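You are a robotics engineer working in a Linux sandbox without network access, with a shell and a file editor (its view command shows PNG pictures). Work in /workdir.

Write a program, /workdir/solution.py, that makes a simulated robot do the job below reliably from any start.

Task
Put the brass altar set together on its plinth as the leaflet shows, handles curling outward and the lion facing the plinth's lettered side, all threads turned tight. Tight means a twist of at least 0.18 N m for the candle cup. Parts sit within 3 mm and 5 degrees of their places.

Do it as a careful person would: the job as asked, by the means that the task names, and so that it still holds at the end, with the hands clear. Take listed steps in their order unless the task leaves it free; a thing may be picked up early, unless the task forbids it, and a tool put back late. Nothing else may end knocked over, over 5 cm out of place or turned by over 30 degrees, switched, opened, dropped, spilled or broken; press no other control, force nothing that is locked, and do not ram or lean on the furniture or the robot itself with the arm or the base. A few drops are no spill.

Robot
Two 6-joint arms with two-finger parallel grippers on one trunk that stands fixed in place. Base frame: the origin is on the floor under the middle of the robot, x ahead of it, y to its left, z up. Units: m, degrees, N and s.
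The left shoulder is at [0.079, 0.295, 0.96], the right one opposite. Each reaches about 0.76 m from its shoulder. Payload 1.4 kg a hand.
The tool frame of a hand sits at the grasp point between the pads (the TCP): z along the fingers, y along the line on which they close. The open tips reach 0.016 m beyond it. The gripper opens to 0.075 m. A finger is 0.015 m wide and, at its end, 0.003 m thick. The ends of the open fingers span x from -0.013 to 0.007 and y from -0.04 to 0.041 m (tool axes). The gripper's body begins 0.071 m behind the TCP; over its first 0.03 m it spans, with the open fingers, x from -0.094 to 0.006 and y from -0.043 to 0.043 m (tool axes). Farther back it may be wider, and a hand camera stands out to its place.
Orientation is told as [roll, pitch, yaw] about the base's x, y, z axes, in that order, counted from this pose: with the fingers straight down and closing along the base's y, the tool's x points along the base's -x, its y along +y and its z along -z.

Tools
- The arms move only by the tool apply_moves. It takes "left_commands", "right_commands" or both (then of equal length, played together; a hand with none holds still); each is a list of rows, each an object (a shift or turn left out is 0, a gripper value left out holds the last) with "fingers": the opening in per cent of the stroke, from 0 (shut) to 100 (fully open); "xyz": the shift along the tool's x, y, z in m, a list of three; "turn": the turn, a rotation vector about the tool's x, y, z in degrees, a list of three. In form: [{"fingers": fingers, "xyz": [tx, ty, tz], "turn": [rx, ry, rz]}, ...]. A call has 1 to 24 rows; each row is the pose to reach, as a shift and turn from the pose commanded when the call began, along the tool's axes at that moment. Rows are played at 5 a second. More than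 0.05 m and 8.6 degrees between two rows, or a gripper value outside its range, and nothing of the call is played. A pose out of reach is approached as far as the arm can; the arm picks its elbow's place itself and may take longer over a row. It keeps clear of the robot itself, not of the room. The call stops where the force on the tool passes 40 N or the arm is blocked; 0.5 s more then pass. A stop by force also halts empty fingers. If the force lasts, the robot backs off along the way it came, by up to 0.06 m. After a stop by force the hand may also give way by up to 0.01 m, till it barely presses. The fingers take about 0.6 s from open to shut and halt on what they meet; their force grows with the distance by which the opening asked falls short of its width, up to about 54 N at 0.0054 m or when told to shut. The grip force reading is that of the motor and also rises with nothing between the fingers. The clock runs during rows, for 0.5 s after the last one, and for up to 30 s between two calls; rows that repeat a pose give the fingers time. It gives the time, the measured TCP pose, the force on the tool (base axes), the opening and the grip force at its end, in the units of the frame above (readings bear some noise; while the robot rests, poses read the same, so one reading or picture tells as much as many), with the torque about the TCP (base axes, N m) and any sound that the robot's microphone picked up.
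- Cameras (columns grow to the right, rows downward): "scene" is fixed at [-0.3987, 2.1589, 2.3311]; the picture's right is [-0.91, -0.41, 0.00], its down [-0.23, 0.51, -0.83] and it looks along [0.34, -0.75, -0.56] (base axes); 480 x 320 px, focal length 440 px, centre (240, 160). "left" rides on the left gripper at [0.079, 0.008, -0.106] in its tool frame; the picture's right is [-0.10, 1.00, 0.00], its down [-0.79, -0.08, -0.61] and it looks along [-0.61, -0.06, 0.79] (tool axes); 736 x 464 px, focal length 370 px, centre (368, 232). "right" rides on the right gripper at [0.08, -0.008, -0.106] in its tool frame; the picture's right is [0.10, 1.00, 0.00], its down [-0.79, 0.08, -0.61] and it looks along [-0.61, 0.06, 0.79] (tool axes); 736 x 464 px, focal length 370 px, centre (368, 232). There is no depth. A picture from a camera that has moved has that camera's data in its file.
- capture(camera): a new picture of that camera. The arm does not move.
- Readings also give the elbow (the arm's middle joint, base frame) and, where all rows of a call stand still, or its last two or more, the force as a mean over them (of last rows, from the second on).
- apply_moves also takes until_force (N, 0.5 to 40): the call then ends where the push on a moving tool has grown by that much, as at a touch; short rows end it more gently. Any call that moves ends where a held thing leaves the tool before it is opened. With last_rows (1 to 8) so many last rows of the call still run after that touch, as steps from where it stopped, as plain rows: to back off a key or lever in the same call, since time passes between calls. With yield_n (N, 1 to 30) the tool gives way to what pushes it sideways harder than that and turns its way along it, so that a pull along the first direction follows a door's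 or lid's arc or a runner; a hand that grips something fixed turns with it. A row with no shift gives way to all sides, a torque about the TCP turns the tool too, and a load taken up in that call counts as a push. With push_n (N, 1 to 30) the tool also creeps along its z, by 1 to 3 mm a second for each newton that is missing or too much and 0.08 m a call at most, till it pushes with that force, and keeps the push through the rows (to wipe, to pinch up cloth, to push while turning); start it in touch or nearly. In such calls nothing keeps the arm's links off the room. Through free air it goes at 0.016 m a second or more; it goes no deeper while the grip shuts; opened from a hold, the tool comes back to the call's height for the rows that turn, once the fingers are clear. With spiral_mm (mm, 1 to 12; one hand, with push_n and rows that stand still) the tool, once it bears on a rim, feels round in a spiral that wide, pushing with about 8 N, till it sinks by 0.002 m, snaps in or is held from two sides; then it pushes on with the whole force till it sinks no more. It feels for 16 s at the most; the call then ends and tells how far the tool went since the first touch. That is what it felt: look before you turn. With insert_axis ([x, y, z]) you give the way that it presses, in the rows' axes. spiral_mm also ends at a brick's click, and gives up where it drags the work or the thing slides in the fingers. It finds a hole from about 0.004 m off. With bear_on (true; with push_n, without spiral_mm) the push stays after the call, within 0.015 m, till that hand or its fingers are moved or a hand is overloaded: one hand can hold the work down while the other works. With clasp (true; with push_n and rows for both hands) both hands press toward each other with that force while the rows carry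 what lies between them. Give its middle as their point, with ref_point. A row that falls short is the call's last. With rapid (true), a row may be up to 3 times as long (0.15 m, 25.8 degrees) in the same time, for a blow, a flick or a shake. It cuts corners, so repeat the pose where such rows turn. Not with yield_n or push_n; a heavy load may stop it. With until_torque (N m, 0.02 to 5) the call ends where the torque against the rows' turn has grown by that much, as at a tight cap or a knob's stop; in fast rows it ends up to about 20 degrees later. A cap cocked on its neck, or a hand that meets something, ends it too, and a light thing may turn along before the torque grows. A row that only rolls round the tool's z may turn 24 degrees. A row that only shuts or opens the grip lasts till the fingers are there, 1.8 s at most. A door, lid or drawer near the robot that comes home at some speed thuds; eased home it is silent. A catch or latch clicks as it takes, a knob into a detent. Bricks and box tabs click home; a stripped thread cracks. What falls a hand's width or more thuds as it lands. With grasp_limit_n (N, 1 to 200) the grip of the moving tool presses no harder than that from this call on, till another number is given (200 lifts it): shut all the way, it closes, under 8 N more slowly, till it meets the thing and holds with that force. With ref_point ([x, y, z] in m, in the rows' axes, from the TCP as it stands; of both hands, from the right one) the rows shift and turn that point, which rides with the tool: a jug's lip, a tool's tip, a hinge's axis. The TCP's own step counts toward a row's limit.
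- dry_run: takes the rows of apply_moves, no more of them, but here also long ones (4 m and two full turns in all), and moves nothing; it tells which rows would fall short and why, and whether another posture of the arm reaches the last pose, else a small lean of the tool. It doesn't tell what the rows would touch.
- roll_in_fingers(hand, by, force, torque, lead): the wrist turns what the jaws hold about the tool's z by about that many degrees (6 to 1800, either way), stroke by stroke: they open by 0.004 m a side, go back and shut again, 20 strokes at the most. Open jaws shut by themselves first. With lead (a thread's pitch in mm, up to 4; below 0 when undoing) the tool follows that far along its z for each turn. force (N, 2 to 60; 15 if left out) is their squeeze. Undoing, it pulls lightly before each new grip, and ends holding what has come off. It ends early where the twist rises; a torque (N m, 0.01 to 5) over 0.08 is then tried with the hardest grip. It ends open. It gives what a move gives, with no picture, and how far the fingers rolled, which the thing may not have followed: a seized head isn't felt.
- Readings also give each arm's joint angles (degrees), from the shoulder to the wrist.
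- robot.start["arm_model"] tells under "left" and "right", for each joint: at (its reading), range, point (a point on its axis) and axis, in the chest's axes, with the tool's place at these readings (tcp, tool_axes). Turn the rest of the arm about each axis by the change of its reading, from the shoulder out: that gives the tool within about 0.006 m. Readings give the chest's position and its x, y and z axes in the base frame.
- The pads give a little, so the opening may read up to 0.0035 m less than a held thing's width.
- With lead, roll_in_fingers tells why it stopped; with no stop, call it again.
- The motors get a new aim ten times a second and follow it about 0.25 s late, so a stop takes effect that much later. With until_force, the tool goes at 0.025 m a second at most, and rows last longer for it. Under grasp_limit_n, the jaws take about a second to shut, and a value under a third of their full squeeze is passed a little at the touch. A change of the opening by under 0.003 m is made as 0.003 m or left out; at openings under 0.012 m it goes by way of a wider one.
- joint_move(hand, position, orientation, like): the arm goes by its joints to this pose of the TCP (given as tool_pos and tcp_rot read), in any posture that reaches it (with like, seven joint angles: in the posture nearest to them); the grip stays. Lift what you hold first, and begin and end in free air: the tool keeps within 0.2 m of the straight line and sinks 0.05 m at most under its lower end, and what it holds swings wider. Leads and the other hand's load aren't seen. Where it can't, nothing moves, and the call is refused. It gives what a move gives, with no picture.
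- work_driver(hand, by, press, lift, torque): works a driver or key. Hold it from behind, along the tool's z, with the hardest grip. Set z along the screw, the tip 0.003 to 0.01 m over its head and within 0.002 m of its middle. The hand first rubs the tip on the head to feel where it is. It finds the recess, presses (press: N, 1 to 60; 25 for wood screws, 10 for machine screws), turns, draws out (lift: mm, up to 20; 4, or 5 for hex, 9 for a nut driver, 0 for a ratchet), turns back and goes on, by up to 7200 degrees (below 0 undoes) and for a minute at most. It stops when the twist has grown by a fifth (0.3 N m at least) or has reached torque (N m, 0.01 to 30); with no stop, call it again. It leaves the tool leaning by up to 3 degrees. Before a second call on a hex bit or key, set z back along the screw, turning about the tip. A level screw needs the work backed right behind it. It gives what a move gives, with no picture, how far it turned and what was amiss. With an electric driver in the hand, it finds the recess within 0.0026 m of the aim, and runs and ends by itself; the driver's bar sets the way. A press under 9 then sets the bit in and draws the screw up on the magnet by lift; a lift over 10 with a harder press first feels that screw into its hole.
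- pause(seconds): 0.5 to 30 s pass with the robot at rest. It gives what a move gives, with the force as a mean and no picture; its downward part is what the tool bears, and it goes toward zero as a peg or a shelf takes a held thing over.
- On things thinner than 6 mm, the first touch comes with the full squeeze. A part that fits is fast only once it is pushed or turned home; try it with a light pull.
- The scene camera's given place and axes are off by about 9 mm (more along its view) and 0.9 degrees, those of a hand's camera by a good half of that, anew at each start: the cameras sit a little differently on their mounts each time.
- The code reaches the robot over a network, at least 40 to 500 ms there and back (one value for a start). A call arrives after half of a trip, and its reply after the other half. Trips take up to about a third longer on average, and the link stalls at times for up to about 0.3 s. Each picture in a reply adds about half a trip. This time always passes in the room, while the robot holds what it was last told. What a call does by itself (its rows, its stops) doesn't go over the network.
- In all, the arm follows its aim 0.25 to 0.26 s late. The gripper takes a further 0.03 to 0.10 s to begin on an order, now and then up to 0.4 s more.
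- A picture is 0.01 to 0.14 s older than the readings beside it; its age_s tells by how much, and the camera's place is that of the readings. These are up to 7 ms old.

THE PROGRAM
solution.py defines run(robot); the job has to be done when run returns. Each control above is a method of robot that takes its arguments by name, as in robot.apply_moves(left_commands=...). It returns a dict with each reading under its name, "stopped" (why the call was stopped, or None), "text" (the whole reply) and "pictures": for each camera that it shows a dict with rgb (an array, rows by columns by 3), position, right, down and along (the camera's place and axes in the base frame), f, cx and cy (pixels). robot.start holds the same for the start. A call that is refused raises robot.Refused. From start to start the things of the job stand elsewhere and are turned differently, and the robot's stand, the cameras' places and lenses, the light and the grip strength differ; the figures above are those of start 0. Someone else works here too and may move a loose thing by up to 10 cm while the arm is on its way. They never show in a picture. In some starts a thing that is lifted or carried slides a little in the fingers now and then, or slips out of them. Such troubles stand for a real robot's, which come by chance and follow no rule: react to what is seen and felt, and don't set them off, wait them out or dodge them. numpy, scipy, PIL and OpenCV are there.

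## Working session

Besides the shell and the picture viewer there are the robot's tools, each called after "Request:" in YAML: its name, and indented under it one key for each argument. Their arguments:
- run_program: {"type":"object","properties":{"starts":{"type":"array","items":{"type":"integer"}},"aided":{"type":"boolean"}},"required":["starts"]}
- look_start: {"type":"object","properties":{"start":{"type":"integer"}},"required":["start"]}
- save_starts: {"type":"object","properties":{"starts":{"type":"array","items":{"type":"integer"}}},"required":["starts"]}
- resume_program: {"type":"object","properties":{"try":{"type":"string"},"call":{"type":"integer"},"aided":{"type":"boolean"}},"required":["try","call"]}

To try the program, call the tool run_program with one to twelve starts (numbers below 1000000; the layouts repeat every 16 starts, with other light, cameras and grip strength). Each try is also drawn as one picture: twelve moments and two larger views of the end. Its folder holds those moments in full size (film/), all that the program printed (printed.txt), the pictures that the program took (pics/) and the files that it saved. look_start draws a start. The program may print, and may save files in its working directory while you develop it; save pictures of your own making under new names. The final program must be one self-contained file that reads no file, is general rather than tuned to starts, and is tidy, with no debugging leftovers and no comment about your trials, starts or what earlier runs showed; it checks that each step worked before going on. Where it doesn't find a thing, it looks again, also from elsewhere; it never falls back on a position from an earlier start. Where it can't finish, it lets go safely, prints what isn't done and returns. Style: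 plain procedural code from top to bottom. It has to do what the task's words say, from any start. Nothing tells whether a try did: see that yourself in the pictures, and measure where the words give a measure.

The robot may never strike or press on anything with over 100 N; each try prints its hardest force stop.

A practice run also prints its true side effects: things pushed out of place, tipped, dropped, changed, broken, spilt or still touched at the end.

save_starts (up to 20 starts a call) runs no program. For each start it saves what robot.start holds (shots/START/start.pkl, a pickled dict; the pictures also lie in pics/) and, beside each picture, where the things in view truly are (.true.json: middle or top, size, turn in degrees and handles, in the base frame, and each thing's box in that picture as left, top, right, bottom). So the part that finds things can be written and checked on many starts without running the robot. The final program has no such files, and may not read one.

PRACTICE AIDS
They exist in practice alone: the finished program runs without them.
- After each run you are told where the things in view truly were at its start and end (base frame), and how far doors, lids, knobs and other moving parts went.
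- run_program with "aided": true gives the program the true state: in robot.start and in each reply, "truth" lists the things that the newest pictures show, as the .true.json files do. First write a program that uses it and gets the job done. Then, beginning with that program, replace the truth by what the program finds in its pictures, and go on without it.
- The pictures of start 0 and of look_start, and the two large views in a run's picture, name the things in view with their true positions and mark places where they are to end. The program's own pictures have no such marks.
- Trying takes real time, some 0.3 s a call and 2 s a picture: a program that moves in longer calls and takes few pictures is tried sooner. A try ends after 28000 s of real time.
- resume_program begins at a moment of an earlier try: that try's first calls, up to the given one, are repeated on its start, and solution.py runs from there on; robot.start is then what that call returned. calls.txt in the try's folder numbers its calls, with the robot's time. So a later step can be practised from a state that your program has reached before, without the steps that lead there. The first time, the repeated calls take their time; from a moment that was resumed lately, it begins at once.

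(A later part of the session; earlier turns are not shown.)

```bash
cd /workdir; cat dev/build.py; cat dev/p1_geometry.py
```

```text
import glob,sys,re
final='final' in sys.argv
s='\n'.join(open(f).read().strip('\n')+'\n\n' for f in sorted(glob.glob('/workdir/dev/p[0-9]_*.py')))
if final: s=''.join(l.replace('#FINAL ','') for l in s.splitlines(True) if '# DEV' not in l)
s=re.sub(r'\n{4,}','\n\n\n',s).strip('\n')+'\n'
open('/workdir/solution.py' if final or 'go' in sys.argv else '/workdir/tmp/sol.py','w').write(s)
if 'go' in sys.argv: open('/workdir/tmp/sol.py','w').write(s)
import cv2
import numpy as np
from scipy.interpolate import CubicSpline
from scipy.linalg import block_diag
from scipy.ndimage import map_coordinates
from scipy.spatial import ConvexHull, cKDTree
from scipy.spatial.transform import Rotation

# ---------------------------------------------------------------- geometry

MM = 0.001
UP = np.array([0.0, 0.0, 1.0])


def unit(v):
    v = np.asarray(v, float)
    return v / (np.linalg.norm(v, axis=-1, keepdims=True) + 1e-12)


def pose(R=np.eye(3), p=(0, 0, 0)):
    """A 4 x 4 pose. This and the next helpers also take stacks of poses."""
    T = np.zeros(np.broadcast_shapes(np.shape(R)[:-2], np.shape(p)[:-1]) + (4, 4))
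    T[..., :3, :3], T[..., :3, 3], T[..., 3, 3] = R, p, 1
    return T


def shift(x=0.0, y=0.0, z=0.0):
    return pose(p=np.stack(np.broadcast_arrays(x, y, z), -1))


def turn(axis, degrees):
    i, j = {"x": (1, 2), "y": (2, 0), "z": (0, 1)}[axis]
    c, s = np.cos(np.radians(degrees)), np.sin(np.radians(degrees))
    T = np.tile(np.eye(4), np.shape(degrees) + (1, 1))
    T[..., i, i], T[..., i, j], T[..., j, i], T[..., j, j] = c, -s, s, c
    return T


def inverse(T):
    R = np.swapaxes(T[..., :3, :3], -1, -2)
    return pose(R, -(R @ T[..., :3, 3:])[..., 0])


def apply(T, points):
    moved = np.asarray(points) @ np.swapaxes(T[..., :3, :3], -1, -2)
    return moved + (T[:3, 3] if T.ndim == 2 else T[..., None, :3, 3])


def combine(*stacks):
    """Every product of one pose from each stack."""
    T = np.eye(4)[None]
    for stack_of_poses in stacks:
        T = (T[:, None] @ np.reshape(stack_of_poses, (1, -1, 4, 4))).reshape(-1, 4, 4)
    return T


def from_twist(x):
    return pose(cv2.Rodrigues(np.array(x[3:], float))[0], x[:3])


def to_twist(T):
    return np.r_[T[:3, 3], Rotation.from_matrix(T[:3, :3]).as_rotvec()]


def gap(A, B):
    """Distance (m) and angle (degrees) between two poses."""
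    x = to_twist(inverse(A) @ B)
    return np.linalg.norm(x[:3]), np.degrees(np.linalg.norm(x[3:]))


def heading(v):
    return np.degrees(np.arctan2(v[..., 1], v[..., 0]))


def lean(T):
    """The angle of a pose's z axis from straight up."""
    return np.degrees(np.arccos(np.clip(T[..., 2, 2], -1, 1)))


def wrap(degrees, period=360.0):
    return (degrees + period / 2) % period - period / 2


# ---------------------------------------------------------------- solids, in mm


def polygon_distance(polygon, u, v):
    """Signed distance to a polygon, negative inside."""
    best, inside = np.full(u.shape, np.inf), np.zeros(u.shape, bool)
    for a, b in zip(polygon, np.roll(polygon, -1, 0)):
        e, du, dv = b - a, u - a[0], v - a[1]
        t = np.clip((du * e[0] + dv * e[1]) / (e @ e + 1e-12), 0, 1)
        best = np.minimum(best, (du - t * e[0]) ** 2 + (dv - t * e[1]) ** 2)
        inside ^= ((a[1] > v) != (b[1] > v)) & (du < e[0] * dv / (e[1] + 1e-12))
    return np.sqrt(best) * np.where(inside, -1, 1)


def profile_distance(profile, r, z):
    """Signed distance to a profile of (radius, height); an open one is closed inward."""
    if np.abs(profile[0] - profile[-1]).max() > 1e-9:
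        profile = np.vstack([[-500, profile[0, 1]], profile, [-500, profile[-1, 1]]])
    if r.size < 50000:
        return polygon_distance(profile, r, z)
    step = max(0.25, np.sqrt(np.ptp(r) * np.ptp(z) / 60000))
    table = polygon_distance(profile, *np.meshgrid(np.arange(r.min(), r.max() + step, step),
                                                   np.arange(z.min(), z.max() + step, step), indexing="ij"))
    return map_coordinates(table, [(r - r.min()) / step, (z - z.min()) / step], order=1, mode="nearest")


def lathe(profile, T=np.eye(4), sectors=64):
    """A solid of revolution; the profile runs from the bottom round the outside."""
    profile = np.array(profile, float)
    a = np.arange(sectors) * 2 * np.pi / sectors
    r, z = profile[:, :1], profile[:, 1:]
    mesh = np.stack([r * np.cos(a), r * np.sin(a), z + 0 * a], -1)
    return dict(mesh=mesh, T=T, distance=lambda p: profile_distance(profile, np.hypot(p[:, 0], p[:, 1]), p[:, 2]))


def moulding(outline, profile, T=np.eye(4)):
    """An anticlockwise outline, widened by r at each height z of the profile."""
    outline, profile = np.array(outline, float), np.array(profile, float)
    out = unit(np.roll(outline, -1, 0) - outline)[:, ::-1] * [1, -1]
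    mitre = (out + np.roll(out, 1, 0)) / (1 + np.sum(out * np.roll(out, 1, 0), 1, keepdims=True))
    mesh = np.array([np.c_[outline + r * mitre, np.full(len(outline), z)] for r, z in profile])

    def distance(p):
        if len(outline) == 4:
            r = np.max([(p[:, :2] - a) @ n for a, n in zip(outline, out)], 0)
        else:
            r = polygon_distance(outline, p[:, 0], p[:, 1])
        return profile_distance(profile, r, p[:, 2])
    return dict(mesh=mesh, T=T, distance=distance)


def rectangle(a, b):
    return [(a, -b), (a, b), (-a, b), (-a, -b)]


def slab(bottom, top):
    return [(-0.3, bottom), (0, bottom), (0, top), (-0.3, top)]


def box(x0, x1, y0, y1, z0, z1):
    return moulding([(x1, y0), (x1, y1), (x0, y1), (x0, y0)], slab(z0, z1))


def curve(points):
    """A smooth profile through the points."""
    t = np.arange(len(points))
    return list(CubicSpline(t, points, bc_type="natural")(np.arange(0, t[-1] + 0.1, 0.5)))


def spheroid(centre, radius, half_length=None, axis=(0, 0, 1)):
    a = np.linspace(-np.pi / 2, np.pi / 2, 13)
    R = Rotation.align_vectors([unit(axis)], [UP])[0].as_matrix()
    return lathe(np.c_[radius * np.cos(a), (half_length or radius) * np.sin(a)], pose(R, centre), 20)


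def stack(levels):
    """A solid through rectangles (z, x0, x1, y0, y1) at rising heights."""
    L = np.array(levels, float)
    rings = [[(x1, y0, z), (x1, y1, z), (x0, y1, z), (x0, y0, z)] for z, x0, x1, y0, y1 in L]
    mesh = np.array([[np.mean(rings[0], 0)] * 4] + rings + [[np.mean(rings[-1], 0)] * 4])

    def distance(p):
        x0, x1, y0, y1 = (np.interp(p[:, 2], L[:, 0], L[:, k]) for k in (1, 2, 3, 4))
        d = np.array([np.maximum(0.75 * (x0 - p[:, 0]), p[:, 0] - x1), np.maximum(y0 - p[:, 1], p[:, 1] - y1),
                      np.maximum(L[0, 0] - p[:, 2], p[:, 2] - L[-1, 0])])
        return np.linalg.norm(np.maximum(d, 0), axis=0) + np.minimum(d.max(0), 0)
    return dict(mesh=mesh, T=np.eye(4), distance=distance)


def solids_distance(solids, points):
    return np.min([s["distance"](apply(inverse(s["T"]), points)) for s in solids] + [np.full(len(points), 1e3)], 0)


def mesh_edges(solid):
    """Start, end and the two face normals of every edge of a solid."""
    A = apply(solid["T"], solid["mesh"])
    B = np.roll(A, -1, 1)
    N = unit(np.cross(B[:-1] - A[1:], B[1:] - A[:-1]))
    rings, seams = (A[1:-1], B[1:-1], N[:-1], N[1:]), (A[:-1], A[1:], np.roll(N, 1, 1), N)
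    return [np.vstack([r.reshape(-1, 3), s.reshape(-1, 3)]) for r, s in zip(rings, seams)]


def build_model(solids, step=1.0):
    """Edge samples, surface points and a distance grid of a union of solids, in metres."""
    samples = []
    for solid in solids:
        a, b, n1, n2 = mesh_edges(solid)
        count = np.ceil(np.linalg.norm(b - a, axis=1) / 1.2 - 1e-6).astype(int)
        count[np.sum(n1 * n2, 1) > 1 - 1e-7] = 0
        edge = np.repeat(np.arange(len(a)), count)
        along = (np.arange(len(edge)) - np.repeat(np.cumsum(count) - count, count) + 0.5) / count[edge]
        p = a[edge] + along[:, None] * (b - a)[edge]
        others = [s for s in solids if s is not solid]
        bare = np.maximum(*(solids_distance(others, p + 0.4 * n[edge]) for n in (n1, n2))) > 0.1
        samples.append([x[bare] for x in (p, (b - a)[edge] / count[edge, None], n1[edge], n2[edge])])
    p, piece, n1, n2 = (np.vstack(x) for x in zip(*samples))
    corners = np.vstack([apply(s["T"], s["mesh"]).reshape(-1, 3) for s in solids])
    low, high = corners.min(0) - 4 * step, corners.max(0) + 4 * step
    cells = np.stack(np.meshgrid(*(np.arange(a, b, step) for a, b in zip(low, high)), indexing="ij"), -1)
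    grid = solids_distance(solids, cells.reshape(-1, 3)).reshape(cells.shape[:3])
    skin = cells[(grid <= 0.3 * step) & (grid > -0.9 * step)]
    skin = skin[np.unique(np.floor(skin / max(3.0, 2.5 * step)), axis=0, return_index=True)[1]]
    return dict(p=p * MM, piece=piece * MM, n1=n1, n2=n2, crease=np.sum(n1 * n2, 1) < np.cos(np.radians(24)),
                grid=(grid * MM).astype(np.float32), low=low * MM, high=cells[-1, -1, -1] * MM, step=step * MM,
                skin=skin * MM, hull=corners[ConvexHull(corners).vertices] * MM, centre=cells[grid < 0].mean(0) * MM)


def model_distance(model, points):
    """Distance of points (in the model's frame) from its surface."""
    near = np.clip(points, model["low"], model["high"])
    d = map_coordinates(model["grid"], ((near - model["low"]) / model["step"]).T, order=1, mode="nearest")
    beyond = np.linalg.norm(points - near, axis=1)
    return np.where(beyond > 0, np.hypot(beyond + 3 * model["step"], d - 3 * model["step"]), d)


def blocked(model, points, eye, margin):
    """Which of the points the model hides from the eye (all in the model's frame)."""
    ray = eye - points
    length = np.linalg.norm(ray, axis=1)
    ray = ray / length[:, None] + 1e-12
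    a, b = (model["low"] - points) / ray, (model["high"] - points) / ray
    first, last = np.maximum(np.minimum(a, b).max(1), 0), np.minimum(np.maximum(a, b).min(1), length)
    hit = last > first
    if hit.any():
        count = int(min(90, (last - first)[hit].max() / (1.3 * model["step"]))) + 2
        t = first[hit, None] + (last - first)[hit, None] * np.linspace(0, 1, count)
        d = model_distance(model, (points[hit, None] + t[..., None] * ray[hit, None]).reshape(-1, 3)).reshape(t.shape)
        hit[hit] = (d < np.minimum(margin, 0.1 * t) - 0.15 * MM).any(1)
    return hit
```

```bash
cd /workdir; cat dev/p0_dev.py dev/p2_shapes.py dev/p3_frames.py
```

```text
import os; os.environ['OPENBLAS_NUM_THREADS']='1'  # DEV
import sys, traceback; sys.path.insert(0,'/workdir/dev')  # DEV
from devtools import trace, Spy, snap, checkpoint, resumed, dump, experiment  # DEV

# ---------------------------------------------------------------- the things, in mm, each on its own foot

LEG_HEADINGS = (-90, 30, 150)
PLINTH_TOP = 27.0
SOCKET_X, SOCKET_TOP = 49.4, 66.0


def plinth_solids():
    """The lettered side faces -y."""
    edge = [(2 * np.cos(a) - 2, PLINTH_TOP - 2 + 2 * np.sin(a)) for a in np.radians(np.arange(0, 91, 18))]
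    frame = [(-1, 27), (0, 27), (0, 33.6), (-3.2, 33.6), (-5.1, 31.3), (-5.1, 27), (-1, 27)]
    return [moulding(rectangle(174.9, 54.9), [(-5, 4), (0, 4)] + edge + [(-5, PLINTH_TOP)])] + \
        [moulding(rectangle(30.8, 30.8), frame, shift(x)) for x in (-130, 130)]


def ring_solids():
    ring = [(11, 27), (12.1, 27), (12.1, 32.7), (8.9, 32.7), (6.8, 29.8), (6.8, 27), (11, 27)]
    return [lathe(ring, turn("z", a) @ shift(32), 40) for a in LEG_HEADINGS]


def censer_solids():
    body = [(0, 22), (16, 22.5)] + curve([(25, 26), (31, 31), (38.2, 38), (42, 46), (43.7, 52.2)]) + \
        [(44.5, 53.2), (44.5, 54.6)] + curve([(43.7, 55.5), (41.1, 63), (36.4, 70), (27.7, 77.4)]) + \
        [(27.7, 94.4), (29, 95.9), (29, 97), (24.5, 97), (23.3, 92), (23.3, 51.5), (0, 51.5)]
    socket = [(-7, 47.8), (0, 47.8), (0, SOCKET_TOP), (-1.7, SOCKET_TOP), (-3.1, 62.5), (-3.1, 51), (-7, 51)]
    leg = [(0, 0), (3.6, 0)] + curve([(6, 2), (5.9, 6), (5.2, 12), (4.9, 18), (5.7, 24), (8.1, 30)]) + [(0, 36)]
    return [lathe(body)] + [moulding(rectangle(7.4, 7.4), socket, shift(x)) for x in (-SOCKET_X, SOCKET_X)] + \
        [lathe(leg, turn("z", a) @ shift(32), 24) for a in LEG_HEADINGS]


def ash_cup_solids():
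    return [lathe([(0, 0), (19.7, 0), (22.4, 2.7), (22.4, 34), (29, 34), (29, 46), (20.8, 46), (19.6, 42.1),
                   (19.6, 3), (0, 3)])]


def handle_solids():
    """The curl points along +x."""
    inner = [(4.1, 15.1), (3.4, 30.1), (-3.5, 48.2), (-2.3, 63.2), (4.6, 74.5), (15.8, 77.5)]
    outer = [(14.7, 83.2), (0.6, 79.9), (-8.6, 65.4), (-9.7, 48.3), (-2.9, 30.1), (-4.1, 15.1)]
    return [moulding(inner + outer, slab(-7, 7), turn("x", 90)),
            lathe([(0, -7.5), (5.6, -7.5), (5.6, 7.5), (0, 7.5)], turn("x", 90) @ shift(15.6, 77.2), 32),
            moulding(rectangle(4.1, 4), [(-3, 0), (-0.9, 0), (0, 1.5), (0, 16), (-3, 16)])]


def lid_solids():
    """The lion faces -y."""
    dome = [(0, 0), (17, 0), (18.5, 1.5), (18.5, 8), (28.9, 8)] + \
        curve([(28.9, 10.9), (26.7, 15), (23.3, 19), (18.4, 23), (13.9, 26.3)]) + [(0, 26.3)]
    lion = [spheroid((0, -4.6, 54.2), 8.4), spheroid((0, -12.6, 52.4), 4.8), spheroid((0, -2.9, 39.5), 8.1, 8.6),
            spheroid((0, 4.7, 33), 8.6, 10, (0, 1, 0)), spheroid((0, 13.9, 44.1), 3.4, 8.9, (0, 0.26, 1))]
    lion += [spheroid((7.5 * k, -2.9, 61.3), 1.5, 3.1) for k in (-1, 1)]
    lion += [spheroid((5.1 * k, -9.1, 33.3), 2.5, 8.5) for k in (-1, 1)]
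    lion += [spheroid((8 * np.sin(a), 1.1, 52.2 + 8 * np.cos(a)), 2.7) for a in np.radians(np.arange(-3, 4) * 41.3)]
    return [lathe(dome)] + lion


def candlestick_solids():
    stem = [(0, 4)] + curve([(21.5, 10.7), (20.4, 15), (17.1, 20), (12.3, 24.6), (6.4, 28)]) + \
        [(6.4, 29), (10.4, 32), (10.4, 32.8), (6.4, 37.1)] + \
        curve([(8.5, 42), (11.2, 48), (12.5, 54), (12.8, 60), (10.5, 66), (8.5, 72), (7.8, 80), (7.6, 90)]) + \
        [(8.8, 95.1), (12, 99.5), (12, 104.2), (3.9, 104.2), (3.9, 130), (2.3, 131.7), (0, 131.7)]
    return [moulding(rectangle(24.8, 24.8), [(-5, 0), (0, 0), (0, 7.3), (-1.6, 10.7), (-5, 10.7)]),
            lathe(stem, sectors=48)]


def pan_solids():
    return [lathe([(4.2, 0), (27, 0), (36, 5.9), (36, 7.2), (25.8, 1.9), (11.9, 1.9), (11.9, 16), (4.2, 16), (4.2, 0)])]


def candle_cup_solids():
    return [lathe([(4.6, 10), (4.6, 0), (11.3, 0), (13.5, 13.7), (14.7, 17.9), (14.8, 32.8), (15.8, 37), (10.7, 37),
                   (10.7, 17.3), (4.6, 17.3), (4.6, 10)], sectors=48)]


def leaflet_solids():
    return [moulding([(-97, 0), (97, 0), (10, 265), (2, 265)], slab(-210, 210), turn("x", 90))]


# A finger's cross-sections in the tool frame: z, x from and to, inner and outer face.
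FINGER = [(-60, -90, 6.5, 4.7, 26.3), (-44, -66, 6.4, 3.8, 20.2), (-28, -48.3, 6.2, 2.9, 13.5),
          (-12, -33.6, 6.1, 1.8, 7.1), (-2, -19.3, 6, 0, 5.5), (6, -13.2, 6, 0, 4), (14, -4.9, 5.9, -0.1, 2.6)]

# Kind: its solids, the step of its distance grid, and its material.
SHAPES = {
    "plinth": (plinth_solids, 1.2, "wood"),
    "rings": (ring_solids, 0.8, "brass"),
    "censer": (censer_solids, 1.0, "brass"),
    "ash cup": (ash_cup_solids, 0.8, "copper"),
    "handle": (handle_solids, 0.6, "brass"),
    "lid": (lid_solids, 0.8, "brass"),
    "candlestick": (candlestick_solids, 0.8, "brass"),
    "drip pan": (pan_solids, 0.6, "brass"),
    "candle cup": (candle_cup_solids, 0.6, "brass"),
    "block": (lambda: [box(-45, 45, -15.5, 15.5, 0, 20), box(-61, 61, -11, 11, 0, 3)], 1.5, "wood"),
    "leaflet": (leaflet_solids, 5.0, "paper"),
    "finger +": (lambda: [stack(FINGER)], 1.0, "grey"),
    "finger -": (lambda: [stack([(z, a, b, -d, -c) for z, a, b, c, d in FINGER])], 1.0, "grey"),
    "palm": (lambda: [box(-94, 10, -66, 66, -92, -57), box(-73, -15, -29, 29, -200, -92)], 3.0, "grey"),
}
MODELS = {}

# How many turns about its own axis leave a kind of part as it was; a round one is tried in 24.
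FOLDS = {"censer": 1, "ash cup": 24, "handle": 1, "lid": 1, "candlestick": 4, "drip pan": 24, "candle cup": 24}

# In the leaflet's order: each part, what it sits on, its pose there, and how far it is lowered into it.
PLACES = {
    "censer": ("plinth", shift(z=PLINTH_TOP * MM), 0.006),
    "ash cup": ("censer", shift(z=0.063), 0.034),
    "handle 1": ("censer", shift(0.0494, 0, 0.051), 0.015),
    "handle 2": ("censer", shift(-0.0494, 0, 0.051) @ turn("z", 180), 0.015),
    "lid": ("ash cup", shift(z=0.038), 0.008),
    "candlestick 1": ("plinth", shift(0.13, 0, PLINTH_TOP * MM), 0.007),
    "candlestick 2": ("plinth", shift(-0.13, 0, PLINTH_TOP * MM), 0.007),
    "drip pan 1": ("candlestick 1", shift(z=0.1042), 0.027),
    "drip pan 2": ("candlestick 2", shift(z=0.1042), 0.027),
    "candle cup 1": ("candlestick 1", shift(z=0.1202), 0.011),
    "candle cup 2": ("candlestick 2", shift(z=0.1202), 0.011),
}
PARTS = {name: name.rstrip(" 12") for name in PLACES}


def symmetries(kind):
    return turn("z", np.arange(FOLDS[kind]) * 360 / FOLDS[kind])


def headings(kind, rest, step=15):
    """A rest pose turned about the vertical, in all the ways that differ."""
    return turn("z", np.arange(0, 360 / (FOLDS[kind] if abs(rest[2, 2]) > 0.99 else 1), step)) @ rest


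def rest_poses(kind):
    """The poses in which a part lies still on a level surface, with its centre over the origin."""
    centre = MODELS[kind]["centre"]
    planes = ConvexHull(MODELS[kind]["hull"] - centre).equations
    planes = planes[((-planes[:, 3:] * planes[:, :3]) @ planes[:, :3].T + planes[:, 3]).max(1) < 1e-5]
    rests = []
    for plane in planes[np.argsort(-planes[:, 3])]:
        if all((symmetries(kind)[:, :3, :3] @ plane[:3] @ T[2, :3]).min() > -np.cos(np.radians(20)) for T in rests):
            R = Rotation.align_vectors([-UP], [plane[:3]])[0].as_matrix()
            rests.append(pose(R, -plane[3] * UP - R @ centre))
    return rests


def build_models():
    for kind, (solids, step, paint) in SHAPES.items():
        MODELS[kind] = dict(build_model(solids(), step), paint=paint)
    for kind in FOLDS:
        MODELS[kind]["rests"] = rest_poses(kind)
    unshaded = MODELS["plinth"]["p"][:, 2] > 0.02
    MODELS["plinth"].update({key: MODELS["plinth"][key][unshaded] for key in ("p", "piece", "n1", "n2", "crease")})

# ---------------------------------------------------------------- the scene: a tree of frames

SIDES = {"left": 1, "right": -1}
FRAMES = {}
STATE = {}


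class Setback(Exception):
    """A step went wrong in a way that another look and another try may mend."""


class Lost(Setback):
    """A thing is not where it was thought to be."""

    def __init__(self, name, how):
        super().__init__("the %s %s" % (name, how))
        self.name = name


def add_frame(name, parent, rel, kind=None):
    FRAMES[name] = dict(parent=parent, rel=rel, drift=np.zeros(6), kind=kind, model=MODELS.get(kind))


def lineage(name):
    return [] if name is None else [name] + lineage(FRAMES[name]["parent"])


def world(name):
    return np.eye(4) if name is None else world(FRAMES[name]["parent"]) @ FRAMES[name]["rel"]


def put(name, T, parent=None):
    """Give a frame the world pose T; from now on it rides on the parent."""
    FRAMES[name].update(parent=parent, rel=inverse(world(parent)) @ T, drift=np.zeros(6))


def nudge(name, x):
    """Shift a frame along, and turn it in place about, its parent's axes. For a hand or arm, x corrects joints."""
    frame = FRAMES[name]
    frame["drift"] = frame["drift"] + x
    frame["rel"] = pose(from_twist(x)[:3, :3] @ frame["rel"][:3, :3], frame["rel"][:3, 3] + x[:3])


def spread(x, y, z, rx, ry, rz):
    """The covariance of a pose from its spreads in mm and degrees."""
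    return np.diag(np.r_[np.array([x, y, z]) * MM, np.radians([rx, ry, rz])] ** 2)


def bodies():
    return [name for name, frame in FRAMES.items() if frame["model"] is not None]


def obstacles(*skip):
    return [name for name in bodies() if lineage(name)[-1] not in SIDES and name not in skip]


def own_parts(hand):
    return [hand + " " + kind for kind in ("finger +", "finger -", "palm")]


def held(hand):
    return next((name for name in bodies() if FRAMES[name]["parent"] == hand and name not in own_parts(hand)), None)


def table_height():
    return world("table")[2, 3]


# ---------------------------------------------------------------- the arms

LIMITS = np.array([[-148, 173], [-88, 118], [30, 175], [-88, 88], [2, 178], [-118, 118]])
UPPER_ARM, FOREARM = 0.264, np.array([0.245, 0.06])
HOME, PARKED = np.array([0, 7, 102, 71, 90, 0]), np.array([-52, -3, 100, 70, 90, -25])
FINGERS_DOWN = turn("y", 180)
STROKE = 0.075
ARMS = {}


def other(hand):
    return "right" if hand == "left" else "left"


def shoulder(hand):
    return STATE["chest"] @ shift(0.06, 0.3 * SIDES[hand])


def joint_frames(hand, q):
    """The frames of the six joints and of the tool."""
    side, q = SIDES[hand], np.moveaxis(q, -1, 0)
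    frames = [ARMS[hand]["offset"] @ shoulder(hand) @ turn("z", -side * q[0])]
    for link in (shift(0.02) @ turn("y", q[1]), shift(z=UPPER_ARM) @ turn("y", q[2] - 90),
                 shift(FOREARM[0], 0, FOREARM[1]) @ turn("y", q[3]), shift(0.074) @ turn("z", side * (q[4] - 90)),
                 turn("x", -side * q[5]), shift(0.1663, 0, -0.044) @ turn("y", 90)):
        frames.append(frames[-1] @ link)
    return frames


def joint_levers(hand, frames, points):
    """How points on the tool move as each joint turns (points x 3 x 6)."""
    side = SIDES[hand]
    return np.stack([np.cross(sign * T[:3, k], points - T[:3, 3])
                     for T, k, sign in zip(frames, (2, 1, 1, 1, 2, 0), (-side, 1, 1, 1, side, -side))], -1)


def joint_angles(hand, T):
    """The joint angles of an arm without errors for tool poses."""
    side, T = SIDES[hand], inverse(shoulder(hand)) @ T
    wrist = T[..., :3, 3] - 0.1663 * T[..., :3, 2] - 0.044 * T[..., :3, 0]
    swing = np.arctan2(wrist[..., 1], wrist[..., 0])
    c, s = np.cos(swing)[..., None], np.sin(swing)[..., None]
    ahead, across = c * T[..., 0, :3] + s * T[..., 1, :3], c * T[..., 1, :3] - s * T[..., 0, :3]
    yaw, pitch = np.arcsin(np.clip(across[..., 2], -1, 1)), np.arctan2(-T[..., 2, 2], ahead[..., 2])
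    out = np.hypot(wrist[..., 0], wrist[..., 1]) - 0.02 - 0.074 * np.cos(pitch)
    high = wrist[..., 2] + 0.074 * np.sin(pitch)
    a, b, c = UPPER_ARM, np.hypot(*FOREARM), np.hypot(out, high)
    raised = np.arctan2(out, high) - np.arccos(np.clip((a * a + c * c - b * b) / (2 * a * c), -1, 1))
    bent = np.arccos(np.clip((c * c - a * a - b * b) / (2 * a * b), -1, 1)) + np.arctan2(*FOREARM[::-1])
    return np.degrees(np.stack([-side * swing, raised, bent, pitch - raised - bent + np.pi / 2, np.pi / 2 + side * yaw,
                                -side * np.arctan2(across[..., 0], across[..., 1])], -1))


def solve_joints(hand, T):
    """The joint angles for tool poses, and the degrees left to the nearest limit, as read and as the arm truly is."""
    q = joint_angles(hand, inverse(ARMS[hand]["offset"]) @ T)
    both = np.array([q - joint_errors(hand), joint_angles(hand, T)])
    return q, np.minimum(both - LIMITS[:, 0], LIMITS[:, 1] - both).min((0, -1))


def leaning(azimuth, tilt, roll=0):
    """Fingers tilted from straight down toward an azimuth, then rolled."""
    return turn("z", azimuth) @ turn("y", -np.asarray(tilt)) @ FINGERS_DOWN @ turn("z", roll)


def joint_errors(hand):
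    """What calibration found for the arm, and the correction for where the hand works now."""
    return np.degrees(FRAMES[hand + " arm"]["drift"] + FRAMES[hand]["drift"])


def joints(hand):
    return ARMS[hand]["read"] + joint_errors(hand)


def stage(readings):
    """Set the hands' frames from their joint readings and openings.

    An arm's joint errors come with an offset that leaves the tool's place right at the home posture."""
    for hand, (q, opening) in readings.items():
        arm, errors = ARMS[hand], np.degrees(FRAMES[hand + " arm"]["drift"])
        tools = joint_frames(hand, np.array([HOME, HOME + errors]))[-1]
        arm.update(read=q, opening=opening, offset=pose(p=(tools[0] - tools[1])[:3, 3]))
        arm["links"] = joint_frames(hand, joints(hand))
        FRAMES[hand]["rel"] = arm["links"][-1]
        FRAMES[hand + " finger +"]["rel"] = shift(y=opening / 2)
        FRAMES[hand + " finger -"]["rel"] = shift(y=-opening / 2)


def snapshot():
    return {name: dict(frame) for name, frame in FRAMES.items()}


def roll_back(frames):
    FRAMES.update({name: dict(frame) for name, frame in frames.items()})
    stage(STATE["readings"])


def read_pose(reply, hand):
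    R = Rotation.from_euler("xyz", reply[hand + "_tcp_rot"], degrees=True).as_matrix()
    return pose(R, reply[hand + "_tool_pos"]) @ FINGERS_DOWN


def camera_pose(picture):
    axes = np.array([picture["right"], picture["down"], picture["along"]]).T
    return pose(Rotation.from_matrix(axes).as_matrix(), picture["position"])


def note_pose(hand, T):
    ARMS[hand]["pose"] = T
    STATE["readings"] = {**STATE["readings"], hand: (joint_angles(hand, T), STATE["reply"][hand + "_opening"])}
    stage(STATE["readings"])


def take_readings(reply):
    STATE["reply"] = reply
    for hand in SIDES:
        note_pose(hand, read_pose(reply, hand))


def set_up_arms(robot):
    start = robot.start
    axes = Rotation.from_matrix(np.array(start["chest axes"]).T).as_matrix()
    STATE.update(robot=robot, chest=pose(axes, start["chest position"]), readings={}, balks=0)
    for hand in SIDES:
        picture = start["pictures"][hand]
        ARMS[hand] = dict(lens=np.array([picture["f"], picture["cx"] - 0.5, picture["cy"] - 0.5]), offset=np.eye(4),
                          mount=inverse(read_pose(start, hand)) @ camera_pose(picture))
        for name in (hand, hand + " arm"):
            add_frame(name, None, np.eye(4))
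        add_frame(hand + " camera", hand, ARMS[hand]["mount"])
        for name in own_parts(hand):
            add_frame(name, hand, np.eye(4), name[len(hand) + 1:])
    add_frame("table", None, shift(z=STATE["chest"][2, 3] - 0.22))
    take_readings(start)
```

```bash
cd /workdir; cat dev/p4_vision.py dev/p5_motion.py
```

```text
# ---------------------------------------------------------------- pictures

TONES = np.float32([[0.35, 0.5, 0.15], [1, -1, 0], [0, 0.7, -0.7]]).T
# Polished metal takes on the colours of what it mirrors.
LOOKS = {"brass": ("brass", "copper"), "copper": ("brass", "copper", "wood"), "wood": ("wood",), "grey": ("grey",)}


def ramp(x, a, b):
    return np.clip((x - a) / (b - a), 0, 1)


def make_view(rgb, hand, readings):
    """A picture, with how much each pixel looks like each material. The grey gripper gives the white balance."""
    soft = cv2.GaussianBlur(rgb.astype(np.float32), (0, 0), 0.7) + 6
    red, yellow, light = np.log(soft[..., 0] / soft[..., 1]), np.log(soft[..., 1] / soft[..., 2]), soft[..., 1]
    gripper = np.s_[425:, 290:450]
    red, yellow = red - np.median(red[gripper]), yellow - np.median(yellow[gripper])
    hue, depth = np.degrees(np.arctan2(yellow, red)), np.hypot(red, yellow)
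    gleam = ramp(light, 170, 225) * ramp(yellow, 0.04, 0.12)
    paints = dict(
        brass=np.maximum(ramp(hue, 36, 50) * ramp(hue, 135, 115) * ramp(yellow, 0.2, 0.32), gleam),
        copper=ramp(hue, 18, 28) * ramp(hue, 58, 48) * ramp(depth, 0.36, 0.48),
        wood=ramp(hue, -40, -15) * ramp(red, 0.03, 0.13)
        * np.maximum(ramp(hue, 32, 22), ramp(hue, 55, 42) * ramp(depth, 0.5, 0.4)),
        grey=ramp(depth, 0.16, 0.08) * ramp(light, 170, 140),
        paper=ramp(light, 150, 190) * ramp(depth, 0.25, 0.15),
        green=ramp(red, -0.03, -0.12) * ramp(light, 190, 160))
    grain = np.median(np.linalg.norm(np.diff(cv2.blur(rgb[:400] @ TONES, (1, 3)), axis=1), axis=2))
    return dict(rgb=rgb, hand=hand, readings=readings, slack=np.zeros(6), lens=ARMS[hand]["lens"],
                faint=3 + 1.5 * grain, paints={k: np.uint8(255 * v) for k, v in paints.items()})


def look(hand):
    picture = STATE["robot"].capture(camera=hand)["pictures"][hand]
    note_pose(hand, camera_pose(picture) @ inverse(ARMS[hand]["mount"]))
    return make_view(picture["rgb"], hand, STATE["readings"])


def each(views):
    """Go through views with the arms set as they stood for each, and leave them as they stand now."""
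    try:
        for view in views:
            q, opening = view["readings"][view["hand"]]
            stage({**view["readings"], view["hand"]: (q + np.degrees(view["slack"]), opening)})
            yield view
    finally:
        stage(STATE["readings"])


def eye(view):
    return world(view["hand"] + " camera")


def paint_of(view, name):
    return np.max([view["paints"][paint] for paint in LOOKS[FRAMES[name]["model"]["paint"]]], 0) * np.float32(1 / 255)


def project(lens, points):
    return points[..., :2] / np.maximum(points[..., 2:], 1e-3) * lens[0] + lens[1:]


def pixels(view, points):
    return project(view["lens"], apply(inverse(eye(view)), points))


def in_picture(u):
    return (u > 4).all(-1) & (u < [731, 459]).all(-1)


def pixel_ray(lens, u):
    u = np.asarray(u, float)
    return unit(np.concatenate([(u - lens[1:]) / lens[0], np.ones(u.shape[:-1] + (1,))], -1))


def sample(image, u, kind=cv2.INTER_LINEAR):
    u = np.clip(u, -9000, 9000).astype(np.float32)
    return cv2.remap(image, u[..., 0], u[..., 1], kind, borderMode=cv2.BORDER_REPLICATE)


def cover(view, names, grow):
    """The pixels within the bodies' convex outlines, grown by some pixels."""
    mask = np.zeros(view["rgb"].shape[:2], np.uint8)
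    for name in names:
        points = apply(inverse(eye(view)) @ world(name), FRAMES[name]["model"]["hull"])
        if (points[:, 2] > 0.02).sum() > 3:
            u = project(view["lens"], points[points[:, 2] > 0.02])
            cv2.fillConvexPoly(mask, cv2.convexHull(np.int32(np.round(u))), 1)
    return cv2.dilate(mask, np.ones((2 * grow + 1,) * 2, np.uint8))


# ---------------------------------------------------------------- fitting shapes to pictures


def outline(view, name, spacing):
    """The visible edge points of a body: place on it, pixel, normal, and whether it is an outer edge."""
    model, lens, to_camera = FRAMES[name]["model"], view["lens"], inverse(eye(view))
    T = to_camera @ world(name)
    if not in_picture(project(lens, apply(T, model["hull"]))).any():
        return None
    origin = inverse(T)[:3, 3]
    facing1, facing2 = (np.einsum("ij,ij->i", model[n], origin - model["p"]) > 0 for n in ("n1", "n2"))
    i = np.nonzero((facing1 != facing2) | (model["crease"] & facing1))[0]
    q = apply(T, model["p"][i])
    u = project(lens, q)
    along = project(lens, q + model["piece"][i] @ T[:3, :3].T) - u
    length = np.linalg.norm(along, axis=1) * ((q[:, 2] > 0.03) & in_picture(u))
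    if length.sum() < 10 * spacing:
        return None
    k = np.unique(np.searchsorted(np.cumsum(length), np.arange(0.5, length.sum(), spacing)))
    i, q, u, normal = i[k], q[k], u[k], unit(along[k])[:, ::-1] * [1, -1]
    outward = (model["n1"][i] + model["n2"][i]) @ T[:3, :3].T
    normal *= np.sign(np.sum((project(lens, q + 1e-4 * outward) - u) * normal, 1, keepdims=True) + 1e-12)
    lifted = model["p"][i] + 0.25 * MM * unit(model["n1"][i] * facing1[i, None] + model["n2"][i] * facing2[i, None])
    seen, outer = ~blocked(model, lifted, origin, 0), facing1[i] != facing2[i]
    lifted, past = apply(T, lifted), pixel_ray(lens, u + 2.0 * normal) * 0.9
    for body in bodies():
        back, shape = inverse(to_camera @ world(body)), FRAMES[body]["model"]
        if body != name and seen.any():
            margin = 0.3 * MM if body in lineage(name) or name in lineage(body) else 1.2 * MM
            seen[seen] = ~blocked(shape, apply(back, lifted[seen]), back[:3, 3], margin)
        if shape["paint"] in LOOKS[model["paint"]] and (seen & outer).any():
            outer[seen & outer] = ~blocked(shape, apply(back, past[seen & outer]), back[:3, 3], 0)
    if seen.sum() < 6:
        return None
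    return dict(p=model["p"][i[seen]], u=u[seen], normal=normal[seen], outer=outer[seen], depth=q[seen, 2])


def edge_candidates(view, name, line, reach):
    """The picture's edges along the normal of each outline point: offsets, strengths, and how their colours suit."""
    s = np.arange(-reach - 2.5, reach + 2.6, 0.5)
    track = line["u"][:, None] + s[None, :, None] * line["normal"][:, None]
    side, rgb = 1.2 * line["normal"][:, None, ::-1] * [1, -1], view["rgb"].astype(np.float32)
    tone = sum(sample(rgb, track + k * side, cv2.INTER_CUBIC) for k in (-1, 0, 1)) @ TONES / 3
    slope = np.linalg.norm(tone[:, 5:-3] - tone[:, 3:-5], axis=2)
    a, b, c = slope[:, :-2], slope[:, 1:-1], slope[:, 2:]
    peak = (b > a) & (b >= c)
    paint = sample(paint_of(view, name), track)
    inside, beyond = np.maximum(paint[:, :-10], paint[:, 2:-8]), np.minimum(paint[:, 10:], paint[:, 8:-2])
    match = np.where(line["outer"][:, None], 0.06 + 0.94 * inside * (1 - beyond), 0.15 + 0.45 * inside * beyond)
    offset = s[5:-5] + 0.25 * (a - c) / np.minimum(a - 2 * b + c, -1e-6) * peak
    return offset, peak * b ** 3 / (b ** 3 + view["faint"] ** 3), match


def pixel_motion(view, name, points, free):
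    """How the pixels of a body's points move as the free frames are nudged (points x 2 x 6 for each frame)."""
    C, X = eye(view), apply(world(name), points)
    q = apply(inverse(C), X)
    G = np.stack([np.outer(1 / q[:, 2], C[:3, k]) - np.outer(q[:, k] / q[:, 2] ** 2, C[:3, 2]) for k in (0, 1)], 1)
    blocks = []
    for frame in free:
        link = frame.removesuffix(" arm")
        moved = G * view["lens"][0] * ((link in lineage(name)) - (link in lineage(view["hand"] + " camera")))
        if link in SIDES:
            levers = joint_levers(link, ARMS[link]["links"], X)
            if frame != link:
                home = joint_frames(link, HOME + joint_errors(link))
                levers = levers - joint_levers(link, home, home[-1][:3, 3])
            blocks.append(moved @ levers)
        else:
            axes = world(FRAMES[frame]["parent"])[:3, :3]
            blocks += [moved @ axes, np.cross((X - world(frame)[:3, 3])[:, None], moved) @ axes]
    return np.concatenate(blocks, 2)


def nudge_all(free, x):
    for name, part in zip(free, x.reshape(-1, 6)):
        nudge(name, part)
    stage(STATE["readings"])


def seek(views, names, priors, scale=1.0, tries=600, rounds=7):
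    """Move the frames in priors (name: covariance) till the bodies' outlines enclose their colours: wide and rough."""
    free, parts = list(priors), []
    for view in each(views):
        for name in names:
            line = outline(view, name, 6.0)
            if line and line["outer"].sum() > 3:
                p, u, normal = (line[key][line["outer"]] for key in ("p", "u", "normal"))
                motion = pixel_motion(view, name, p, free).reshape(2 * len(p), -1)
                parts.append((paint_of(view, name), u, normal, motion))
    if not parts:
        return
    cov, drift = block_diag(*priors.values()), np.concatenate([FRAMES[name]["drift"] for name in free])
    random, mean, info, cov = np.random.default_rng(0), 0 * drift, np.linalg.inv(cov), cov * scale ** 2
    motion = np.vstack([part[3] for part in parts])
    for _ in range(rounds):
        width = np.clip(0.5 * np.sqrt(np.mean(np.sum(motion @ cov * motion, 1))), 1.5, 8.0)
        x = mean + random.standard_normal((tries, len(mean))) @ np.linalg.cholesky(cov).T
        x[0] = mean
        score = -0.002 * np.sum((x + drift) @ info * (x + drift), 1)
        for paint, u, normal, m in parts:
            soft, at = cv2.GaussianBlur(paint, (0, 0), 0.6 * width), u + (x @ m.T).reshape(tries, -1, 2)
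            score += (sample(soft, at - width * normal) - sample(soft, at + width * normal)).sum(1) * 2 / len(motion)
        best = x[np.argsort(-score)[:tries // 15]]
        mean, cov = best[:tries // 60].mean(0), 0.8 * np.cov(best.T) + 0.2 * cov
    nudge_all(free, mean)


def fit(views, names, priors, widths=(3.0, 1.6, 0.9), slack=0.001):
    """Move the frames in priors till the bodies' edges lie on the pictures' edges.

    Each view may also correct its arm's joints by about slack degrees, and each outline may be a little bolder or
    leaner. Returns for each body the share of its outer edge points that were found (before a ground of like colour,
    any edge counts, but for less), their number, and the share of all its edge points."""
    free, slacks = list(priors), np.radians(np.repeat(slack * np.ones(len(views)), 6))
    for width in widths:
        rows, bold = [], []
        for k, view in enumerate(each(views)):
            for name in names:
                line = outline(view, name, max(2.5, width))
                if line:
                    motion = pixel_motion(view, name, line["p"], free + [view["hand"]])
                    J = np.einsum("ij,ijk->ik", line["normal"], motion)
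                    J = np.hstack([J[:, :-6], np.kron(np.eye(len(views))[k], J[:, -6:])])
                    edges = edge_candidates(view, name, line, int(3 * width) + 1)
                    scale = MM * view["lens"][0] / line["depth"][:, None]
                    rows.append((J, *edges, line["outer"], scale, np.full(len(J), names.index(name))))
                    bold.append((0.3 + 0.15 * scale) * line["outer"][:, None])
        if not rows:
            return {name: (0.0, 0, 0.0) for name in names}
        J, offset, strength, match, outer, scale, owner = (np.concatenate(column) for column in zip(*rows))
        J, weight = np.hstack([J, block_diag(*bold)]), strength * match
        info = np.linalg.inv(block_diag(*priors.values(), np.diag(slacks ** 2), np.eye(len(bold))))
        drift = np.concatenate([FRAMES[name]["drift"] for name in free] + [view["slack"] for view in views])
        drift, x = np.r_[drift, np.zeros(len(bold))], np.zeros(len(info))
        for _ in range(8):
            belief = weight * np.exp(-0.5 * ((offset - (J @ x)[:, None]) / width) ** 2)
            total = belief.sum(1)
            aim = (belief * offset).sum(1) / (total + 1e-9)
            trust = total / (total + 0.25) / ((1.5 * width) ** 2 + 2 * scale[:, 0] ** 2)
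            x = np.linalg.solve(J.T @ (J * trust[:, None]) + info, J.T @ (trust * aim) - info @ drift)
        for view, part in zip(views, x[6 * len(free):-len(bold)].reshape(-1, 6)):
            view["slack"] = view["slack"] + part
        nudge_all(free, x[:6 * len(free)])
    close = np.abs(offset - (J @ x)[:, None]) < np.maximum(1.3, 0.7 * scale)
    hit, edged = (weight * close).max(1) > np.where(outer, 0.3, 0.2), (strength * close).max(1) > 0.5

    def share(found, among):
        return found[among].sum() / (among.sum() + 3)
    return {name: (max(share(hit, outer & own), share(edged, outer & own) - 0.22), sum(outer & own), share(hit, own))
            for name, own in zip(names, owner == np.arange(len(names))[:, None])}

# ---------------------------------------------------------------- clearance


def hand_spheres(opening):
    """Centres, radii and wanted extra room of spheres that fill a hand, in its tool frame."""
    levels, spheres = np.array(FINGER), []
    for z in (14.7, 10, 4, -3, -12, -23, -36, -50):
        back, front, inner, outer = (np.interp(z, levels[:, 0], levels[:, k]) for k in range(1, 5))
        r = (outer - inner) / 2
        for x in np.linspace(back + r - 1, front - r + 1, min(6, int((front - back) / max(4, 2.2 * r)) + 1)):
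            spheres += [(x, k * (opening / MM / 2 + inner + r), z, r, (14.7 - z) / 20) for k in (-1, 1)]
    wide = max(30, opening / MM / 2 + 12)
    spheres += [(x, y, -76, 19, 5) for x in np.linspace(-78, -8, 4) for y in np.linspace(-wide, wide, 5)]
    spheres += [(-44, 0, z, 32, 6) for z in (-105, -135, -166)] + [(x, 0, -125, 9, 5) for x in (0, 16, 32, 48, 64)]
    spheres += [(85, y, -118, 17, 3) for y in (-8, 8)]
    spheres = np.array(spheres) * MM
    return spheres[:, :3], spheres[:, 3], spheres[:, 4]


def coarse_skin(kind, spacing=0.009):
    skin = MODELS[kind]["skin"]
    return skin[np.unique(np.floor(skin / spacing), axis=0, return_index=True)[1]]


def arm_spheres(hand, q, opening, load=None):
    """World centres (poses x spheres x 3) and padded radii for an arm, its hand and points that it carries."""
    frames = joint_frames(hand, q)
    centres, radii, extra = hand_spheres(opening)
    links = [apply(frames[1], [(0, 0, z) for z in (0.12, 0.19, 0.264)]),
             apply(frames[2], [(x, 0, 0.06) for x in np.linspace(0.03, 0.245, 6)]),
             apply(frames[3], [(0.04, 0, 0.03), (0.074, 0, 0.045)]), apply(frames[4], [(0, 0, 0)])]
    load = np.zeros((0, 3)) if load is None else load
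    points = np.concatenate(links + [apply(frames[-1], np.vstack([centres, load]))], 1)
    return points, np.r_[np.full(12, 0.048), radii + extra, np.full(len(load), 1.5 * MM)]


def carried(hand):
    name = held(hand)
    return name and apply(FRAMES[name]["rel"], coarse_skin(FRAMES[name]["kind"]))


def room_from_things(points, radii, names, furniture=True):
    """How far each sphere is from the table, the robot's trunk and the named things, up to a few centimetres."""
    room = np.maximum(points[..., 0] - 0.15, points[..., 2] - STATE["chest"][2, 3] + 0.05) - radii
    room = np.minimum(room, np.hypot(points[..., 0], points[..., 1]) - 0.1 - radii)
    room = np.minimum(room, points[..., 2] - table_height() - radii) if furniture else np.ones(room.shape)
    radii = np.broadcast_to(radii, room.shape)
    for name in names:
        model, W = FRAMES[name]["model"], world(name)
        middle, size = apply(W, (model["low"] + model["high"]) / 2), np.linalg.norm(model["high"] - model["low"]) / 2
        near = np.sum((points - middle) ** 2, -1) < (size + radii + 0.03) ** 2
        if near.any():
            room[near] = np.minimum(room[near], model_distance(model, apply(inverse(W), points[near])) - radii[near])
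    return room


def room_between(points, radii, other_points, other_radii):
    room = np.full(points.shape[:-1], 1.0)
    near = ((points > other_points.min(0) - 0.22) & (points < other_points.max(0) + 0.22)).all(-1)
    for group in (other_radii > 0.03, other_radii <= 0.03) if near.any() else ():
        d, k = cKDTree(other_points[group]).query(points[near], 6)
        room[near] = np.minimum(room[near], (d - other_radii[group][k]).min(1))
    return room - radii


def room_between_arms(points, radii, other_points, other_radii):
    """The robot keeps more room round its links than their size, most of all at the elbows."""
    berth = np.array([20, 35, 50, 55, 50, 35, 25, 20, 20, 20, 20, 20]) * MM + 0.006 * min(STATE["balks"], 4)
    return room_between(points, np.r_[radii[:12] + berth, radii[12:]], other_points.reshape(-1, 3),
                        np.tile(np.r_[other_radii[:12] + berth, other_radii[12:]], len(other_points)))


def clearance(hand, q, opening, load=None, skip=(), mind_other=True):
    """The least room round an arm for each row of joint angles."""
    points, radii = arm_spheres(hand, q, opening, load)
    room = room_from_things(points, radii, obstacles(*skip)).min(1)
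    lens = apply(joint_frames(hand, q)[-1], [(0.085, 0, -0.118), (0, 0, 0)])
    room = np.minimum(room, np.linalg.norm(lens[:, :, None] - points[:, None, :9], axis=3).min((1, 2)) - 0.075)
    if load is not None:
        room = np.minimum(room, inside_table(points[:, -len(load):].mean(1)))
    if mind_other:
        there, sizes = arm_spheres(other(hand), joints(other(hand))[None], ARMS[other(hand)]["opening"],
                                   carried(other(hand)))
        room = np.minimum(room, room_between_arms(points, radii, there, sizes).min(1) - 0.004)
    return room


# ---------------------------------------------------------------- moves


def play(hand, poses, heed=0.65, **options):
    """Lead the tool through the poses; returns why it was stopped, or None.

    Rows count from the last command, which the soft joints miss; each call makes up the share heed of that miss."""
    aims = joint_frames(hand, solve_joints(hand, np.array(poses))[0] - joint_errors(hand))[-1]
    aims = list(inverse(ARMS[hand]["offset"]) @ aims)
    while aims:
        now = ARMS[hand]["pose"]
        now = now @ from_twist((1 - heed) * to_twist(inverse(now) @ ARMS[hand].pop("aimed", now)))
        aims = [T for A, B in zip([now] + aims, aims) for T in between(A, B, 0.048, 8.4)]
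        count = len(aims) % 24 or 24
        twists = [to_twist(inverse(now) @ T) for T in aims[:count]]
        rows = [dict(xyz=x[:3].tolist(), turn=np.degrees(x[3:]).tolist()) for x in twists]
        reply = STATE["robot"].apply_moves(**{hand + "_commands": rows}, **options)
        take_readings(reply)
        if "out of reach" in reply["text"]: trace("SHORT", reply["text"].split("out of reach")[1][:170].split("\n")[0])  # DEV
        if reply["stopped"]:
            trace("stopped", reply["stopped"][:70])  # DEV
            return reply["stopped"]
        if "would meet" in reply["text"] or gap(ARMS[hand]["pose"], aims[count - 1])[0] > 0.025:
            STATE["balks"] += 1
            return "it fell short of its aim"
        if "out of reach" not in reply["text"]:
            ARMS[hand]["aimed"] = aims[count - 1]
        aims = aims[count:]
    return None


def between(A, B, step=0.02, angle=6.0):
    """Poses along the straight way from A to B."""
    distance, degrees = gap(A, B)
    x, count = to_twist(inverse(A) @ B), int(max(distance / step, degrees / angle)) + 1
    return [A @ from_twist(x * (k + 1) / count) for k in range(count)]


def glide(hand, goal, step=0.02, **options):
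    """A straight move that has to get through."""
    stopped = play(hand, between(joint_frames(hand, joints(hand))[-1], goal, step), **options)
    if stopped:
        raise Setback("the %s arm was stopped: %s" % (hand, stopped))


def settle(hand, goal, tolerance, tries=5, **options):
    """Repeat small moves until the joints' friction has let the tool come close to the goal."""
    for _ in range(tries):
        distance, degrees = gap(world(hand), goal)
        if distance < tolerance and degrees < 1.0:
            return
        glide(hand, goal, 0.01, **options)


def joint_path(hand, corners, step):
    """Joint angles along straight lines in joint space, a row's length apart."""
    path = []
    for a, b in zip(corners, corners[1:]):
        q = a + np.linspace(0, 1, 81)[:, None] * (b - a)
        T = joint_frames(hand, q)[-1]
        cosine = (np.sum(T[1:, :3, :3] * T[:-1, :3, :3], (1, 2)) - 1) / 2
        rows = np.r_[0, np.cumsum(np.maximum(np.linalg.norm(np.diff(T[:, :3, 3], axis=0), axis=1) / step,
                                             np.degrees(np.arccos(np.clip(cosine, -1, 1))) / 7.5))]
        share = np.interp(np.linspace(0, rows[-1], int(rows[-1]) + 2)[1:], rows, np.linspace(0, 1, 81))
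        path += list(a + share[:, None] * (b - a))


def find_path(hand, T):
    """Joint angles along a free way to a tool pose, direct or over higher and nearer postures; or None."""
    start, random, load, opening = joints(hand), np.random.default_rng(0), carried(hand), ARMS[hand]["opening"]
    goal, step = solve_joints(hand, T)[0], 0.04 if load is None else 0.025
    ends = joint_frames(hand, np.array([start, goal]))[-1]
    ends_room = clearance(hand, np.array([start, goal]), opening, load)
    ways = [[start, goal]]
    for k in range(260):
        size = 0.25 + k / 130
        lifts = [np.minimum(random.uniform(0, 0.11) * size, 0.25) * UP
                 - random.uniform(0, 0.06) * size * unit((T - shoulder(hand))[:3, 3] * [1, 1, 0]) for T in ends]
        vias = [solve_joints(hand, shift(*lift) @ T)[0] for lift, T in zip(lifts, ends)]
        if k % 3 == 2:
            vias.insert(1, np.mean(vias, 0) + size * random.normal([0, -12, 5, 0, 0, 0], [8, 8, 10, 12, 10, 15]))
        ways.append([start] + [np.clip(q, LIMITS[:, 0] + 4, LIMITS[:, 1] - 4) for q in vias] + [goal])
    best = (-1.0, None)
    for corners in ways:
        path = joint_path(hand, corners, step / 2)
        away = np.linalg.norm(joint_frames(hand, path)[-1][:, None, :3, 3] - ends[:, :3, 3], axis=2)
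        spare = (clearance(hand, path, opening, load) - np.minimum((ends_room + 0.3 * away).min(1), 0.025)).min()
        if spare > -0.002:
            return joint_path(hand, corners, step)
        best = max(best, (spare, corners), key=lambda way: way[0])
    return joint_path(hand, best[1], step) if best[0] > -0.012 else None


def edge_away(hand):
    """Make the short straight move that gains an arm the most room."""
    steps = unit(np.random.default_rng(0).normal(size=(80, 1, 3))) * np.array([[0.008], [0.016], [0.028], [0.04]])
    poses = pose(p=steps) @ world(hand)
    q, margin = solve_joints(hand, poses)
    room = clearance(hand, q.reshape(-1, 6), ARMS[hand]["opening"], carried(hand)).reshape(-1, 4)
    glide(hand, poses[np.argmax(room.min(1) + np.minimum(room[:, -1], 0.03) - (margin.min(1) < 0)), -1], 0.008)


def travel(hand, goal):
    """Go to a tool pose through free air."""
    path = find_path(hand, goal)
    if path is None:
        edge_away(hand)
        path = find_path(hand, goal)
    if path is None:
        raise Setback("no free way for the %s arm" % hand)
    stopped = play(hand, joint_frames(hand, path)[-1])
    if stopped:
        raise Setback("the %s arm was stopped on its way: %s" % (hand, stopped))


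def park(hand):
    """Draw an arm back beside the trunk."""
    rest = joint_frames(hand, PARKED + joint_errors(hand))[-1]
    if gap(world(hand), rest)[0] > 0.02:
        travel(hand, rest)


def move_fingers(hand, opening, **options):
    rows = [dict(fingers=float(np.clip(100 * opening / STROKE, 0, 100)))]
    take_readings(STATE["robot"].apply_moves(**{hand + "_commands": rows}, **options))
```

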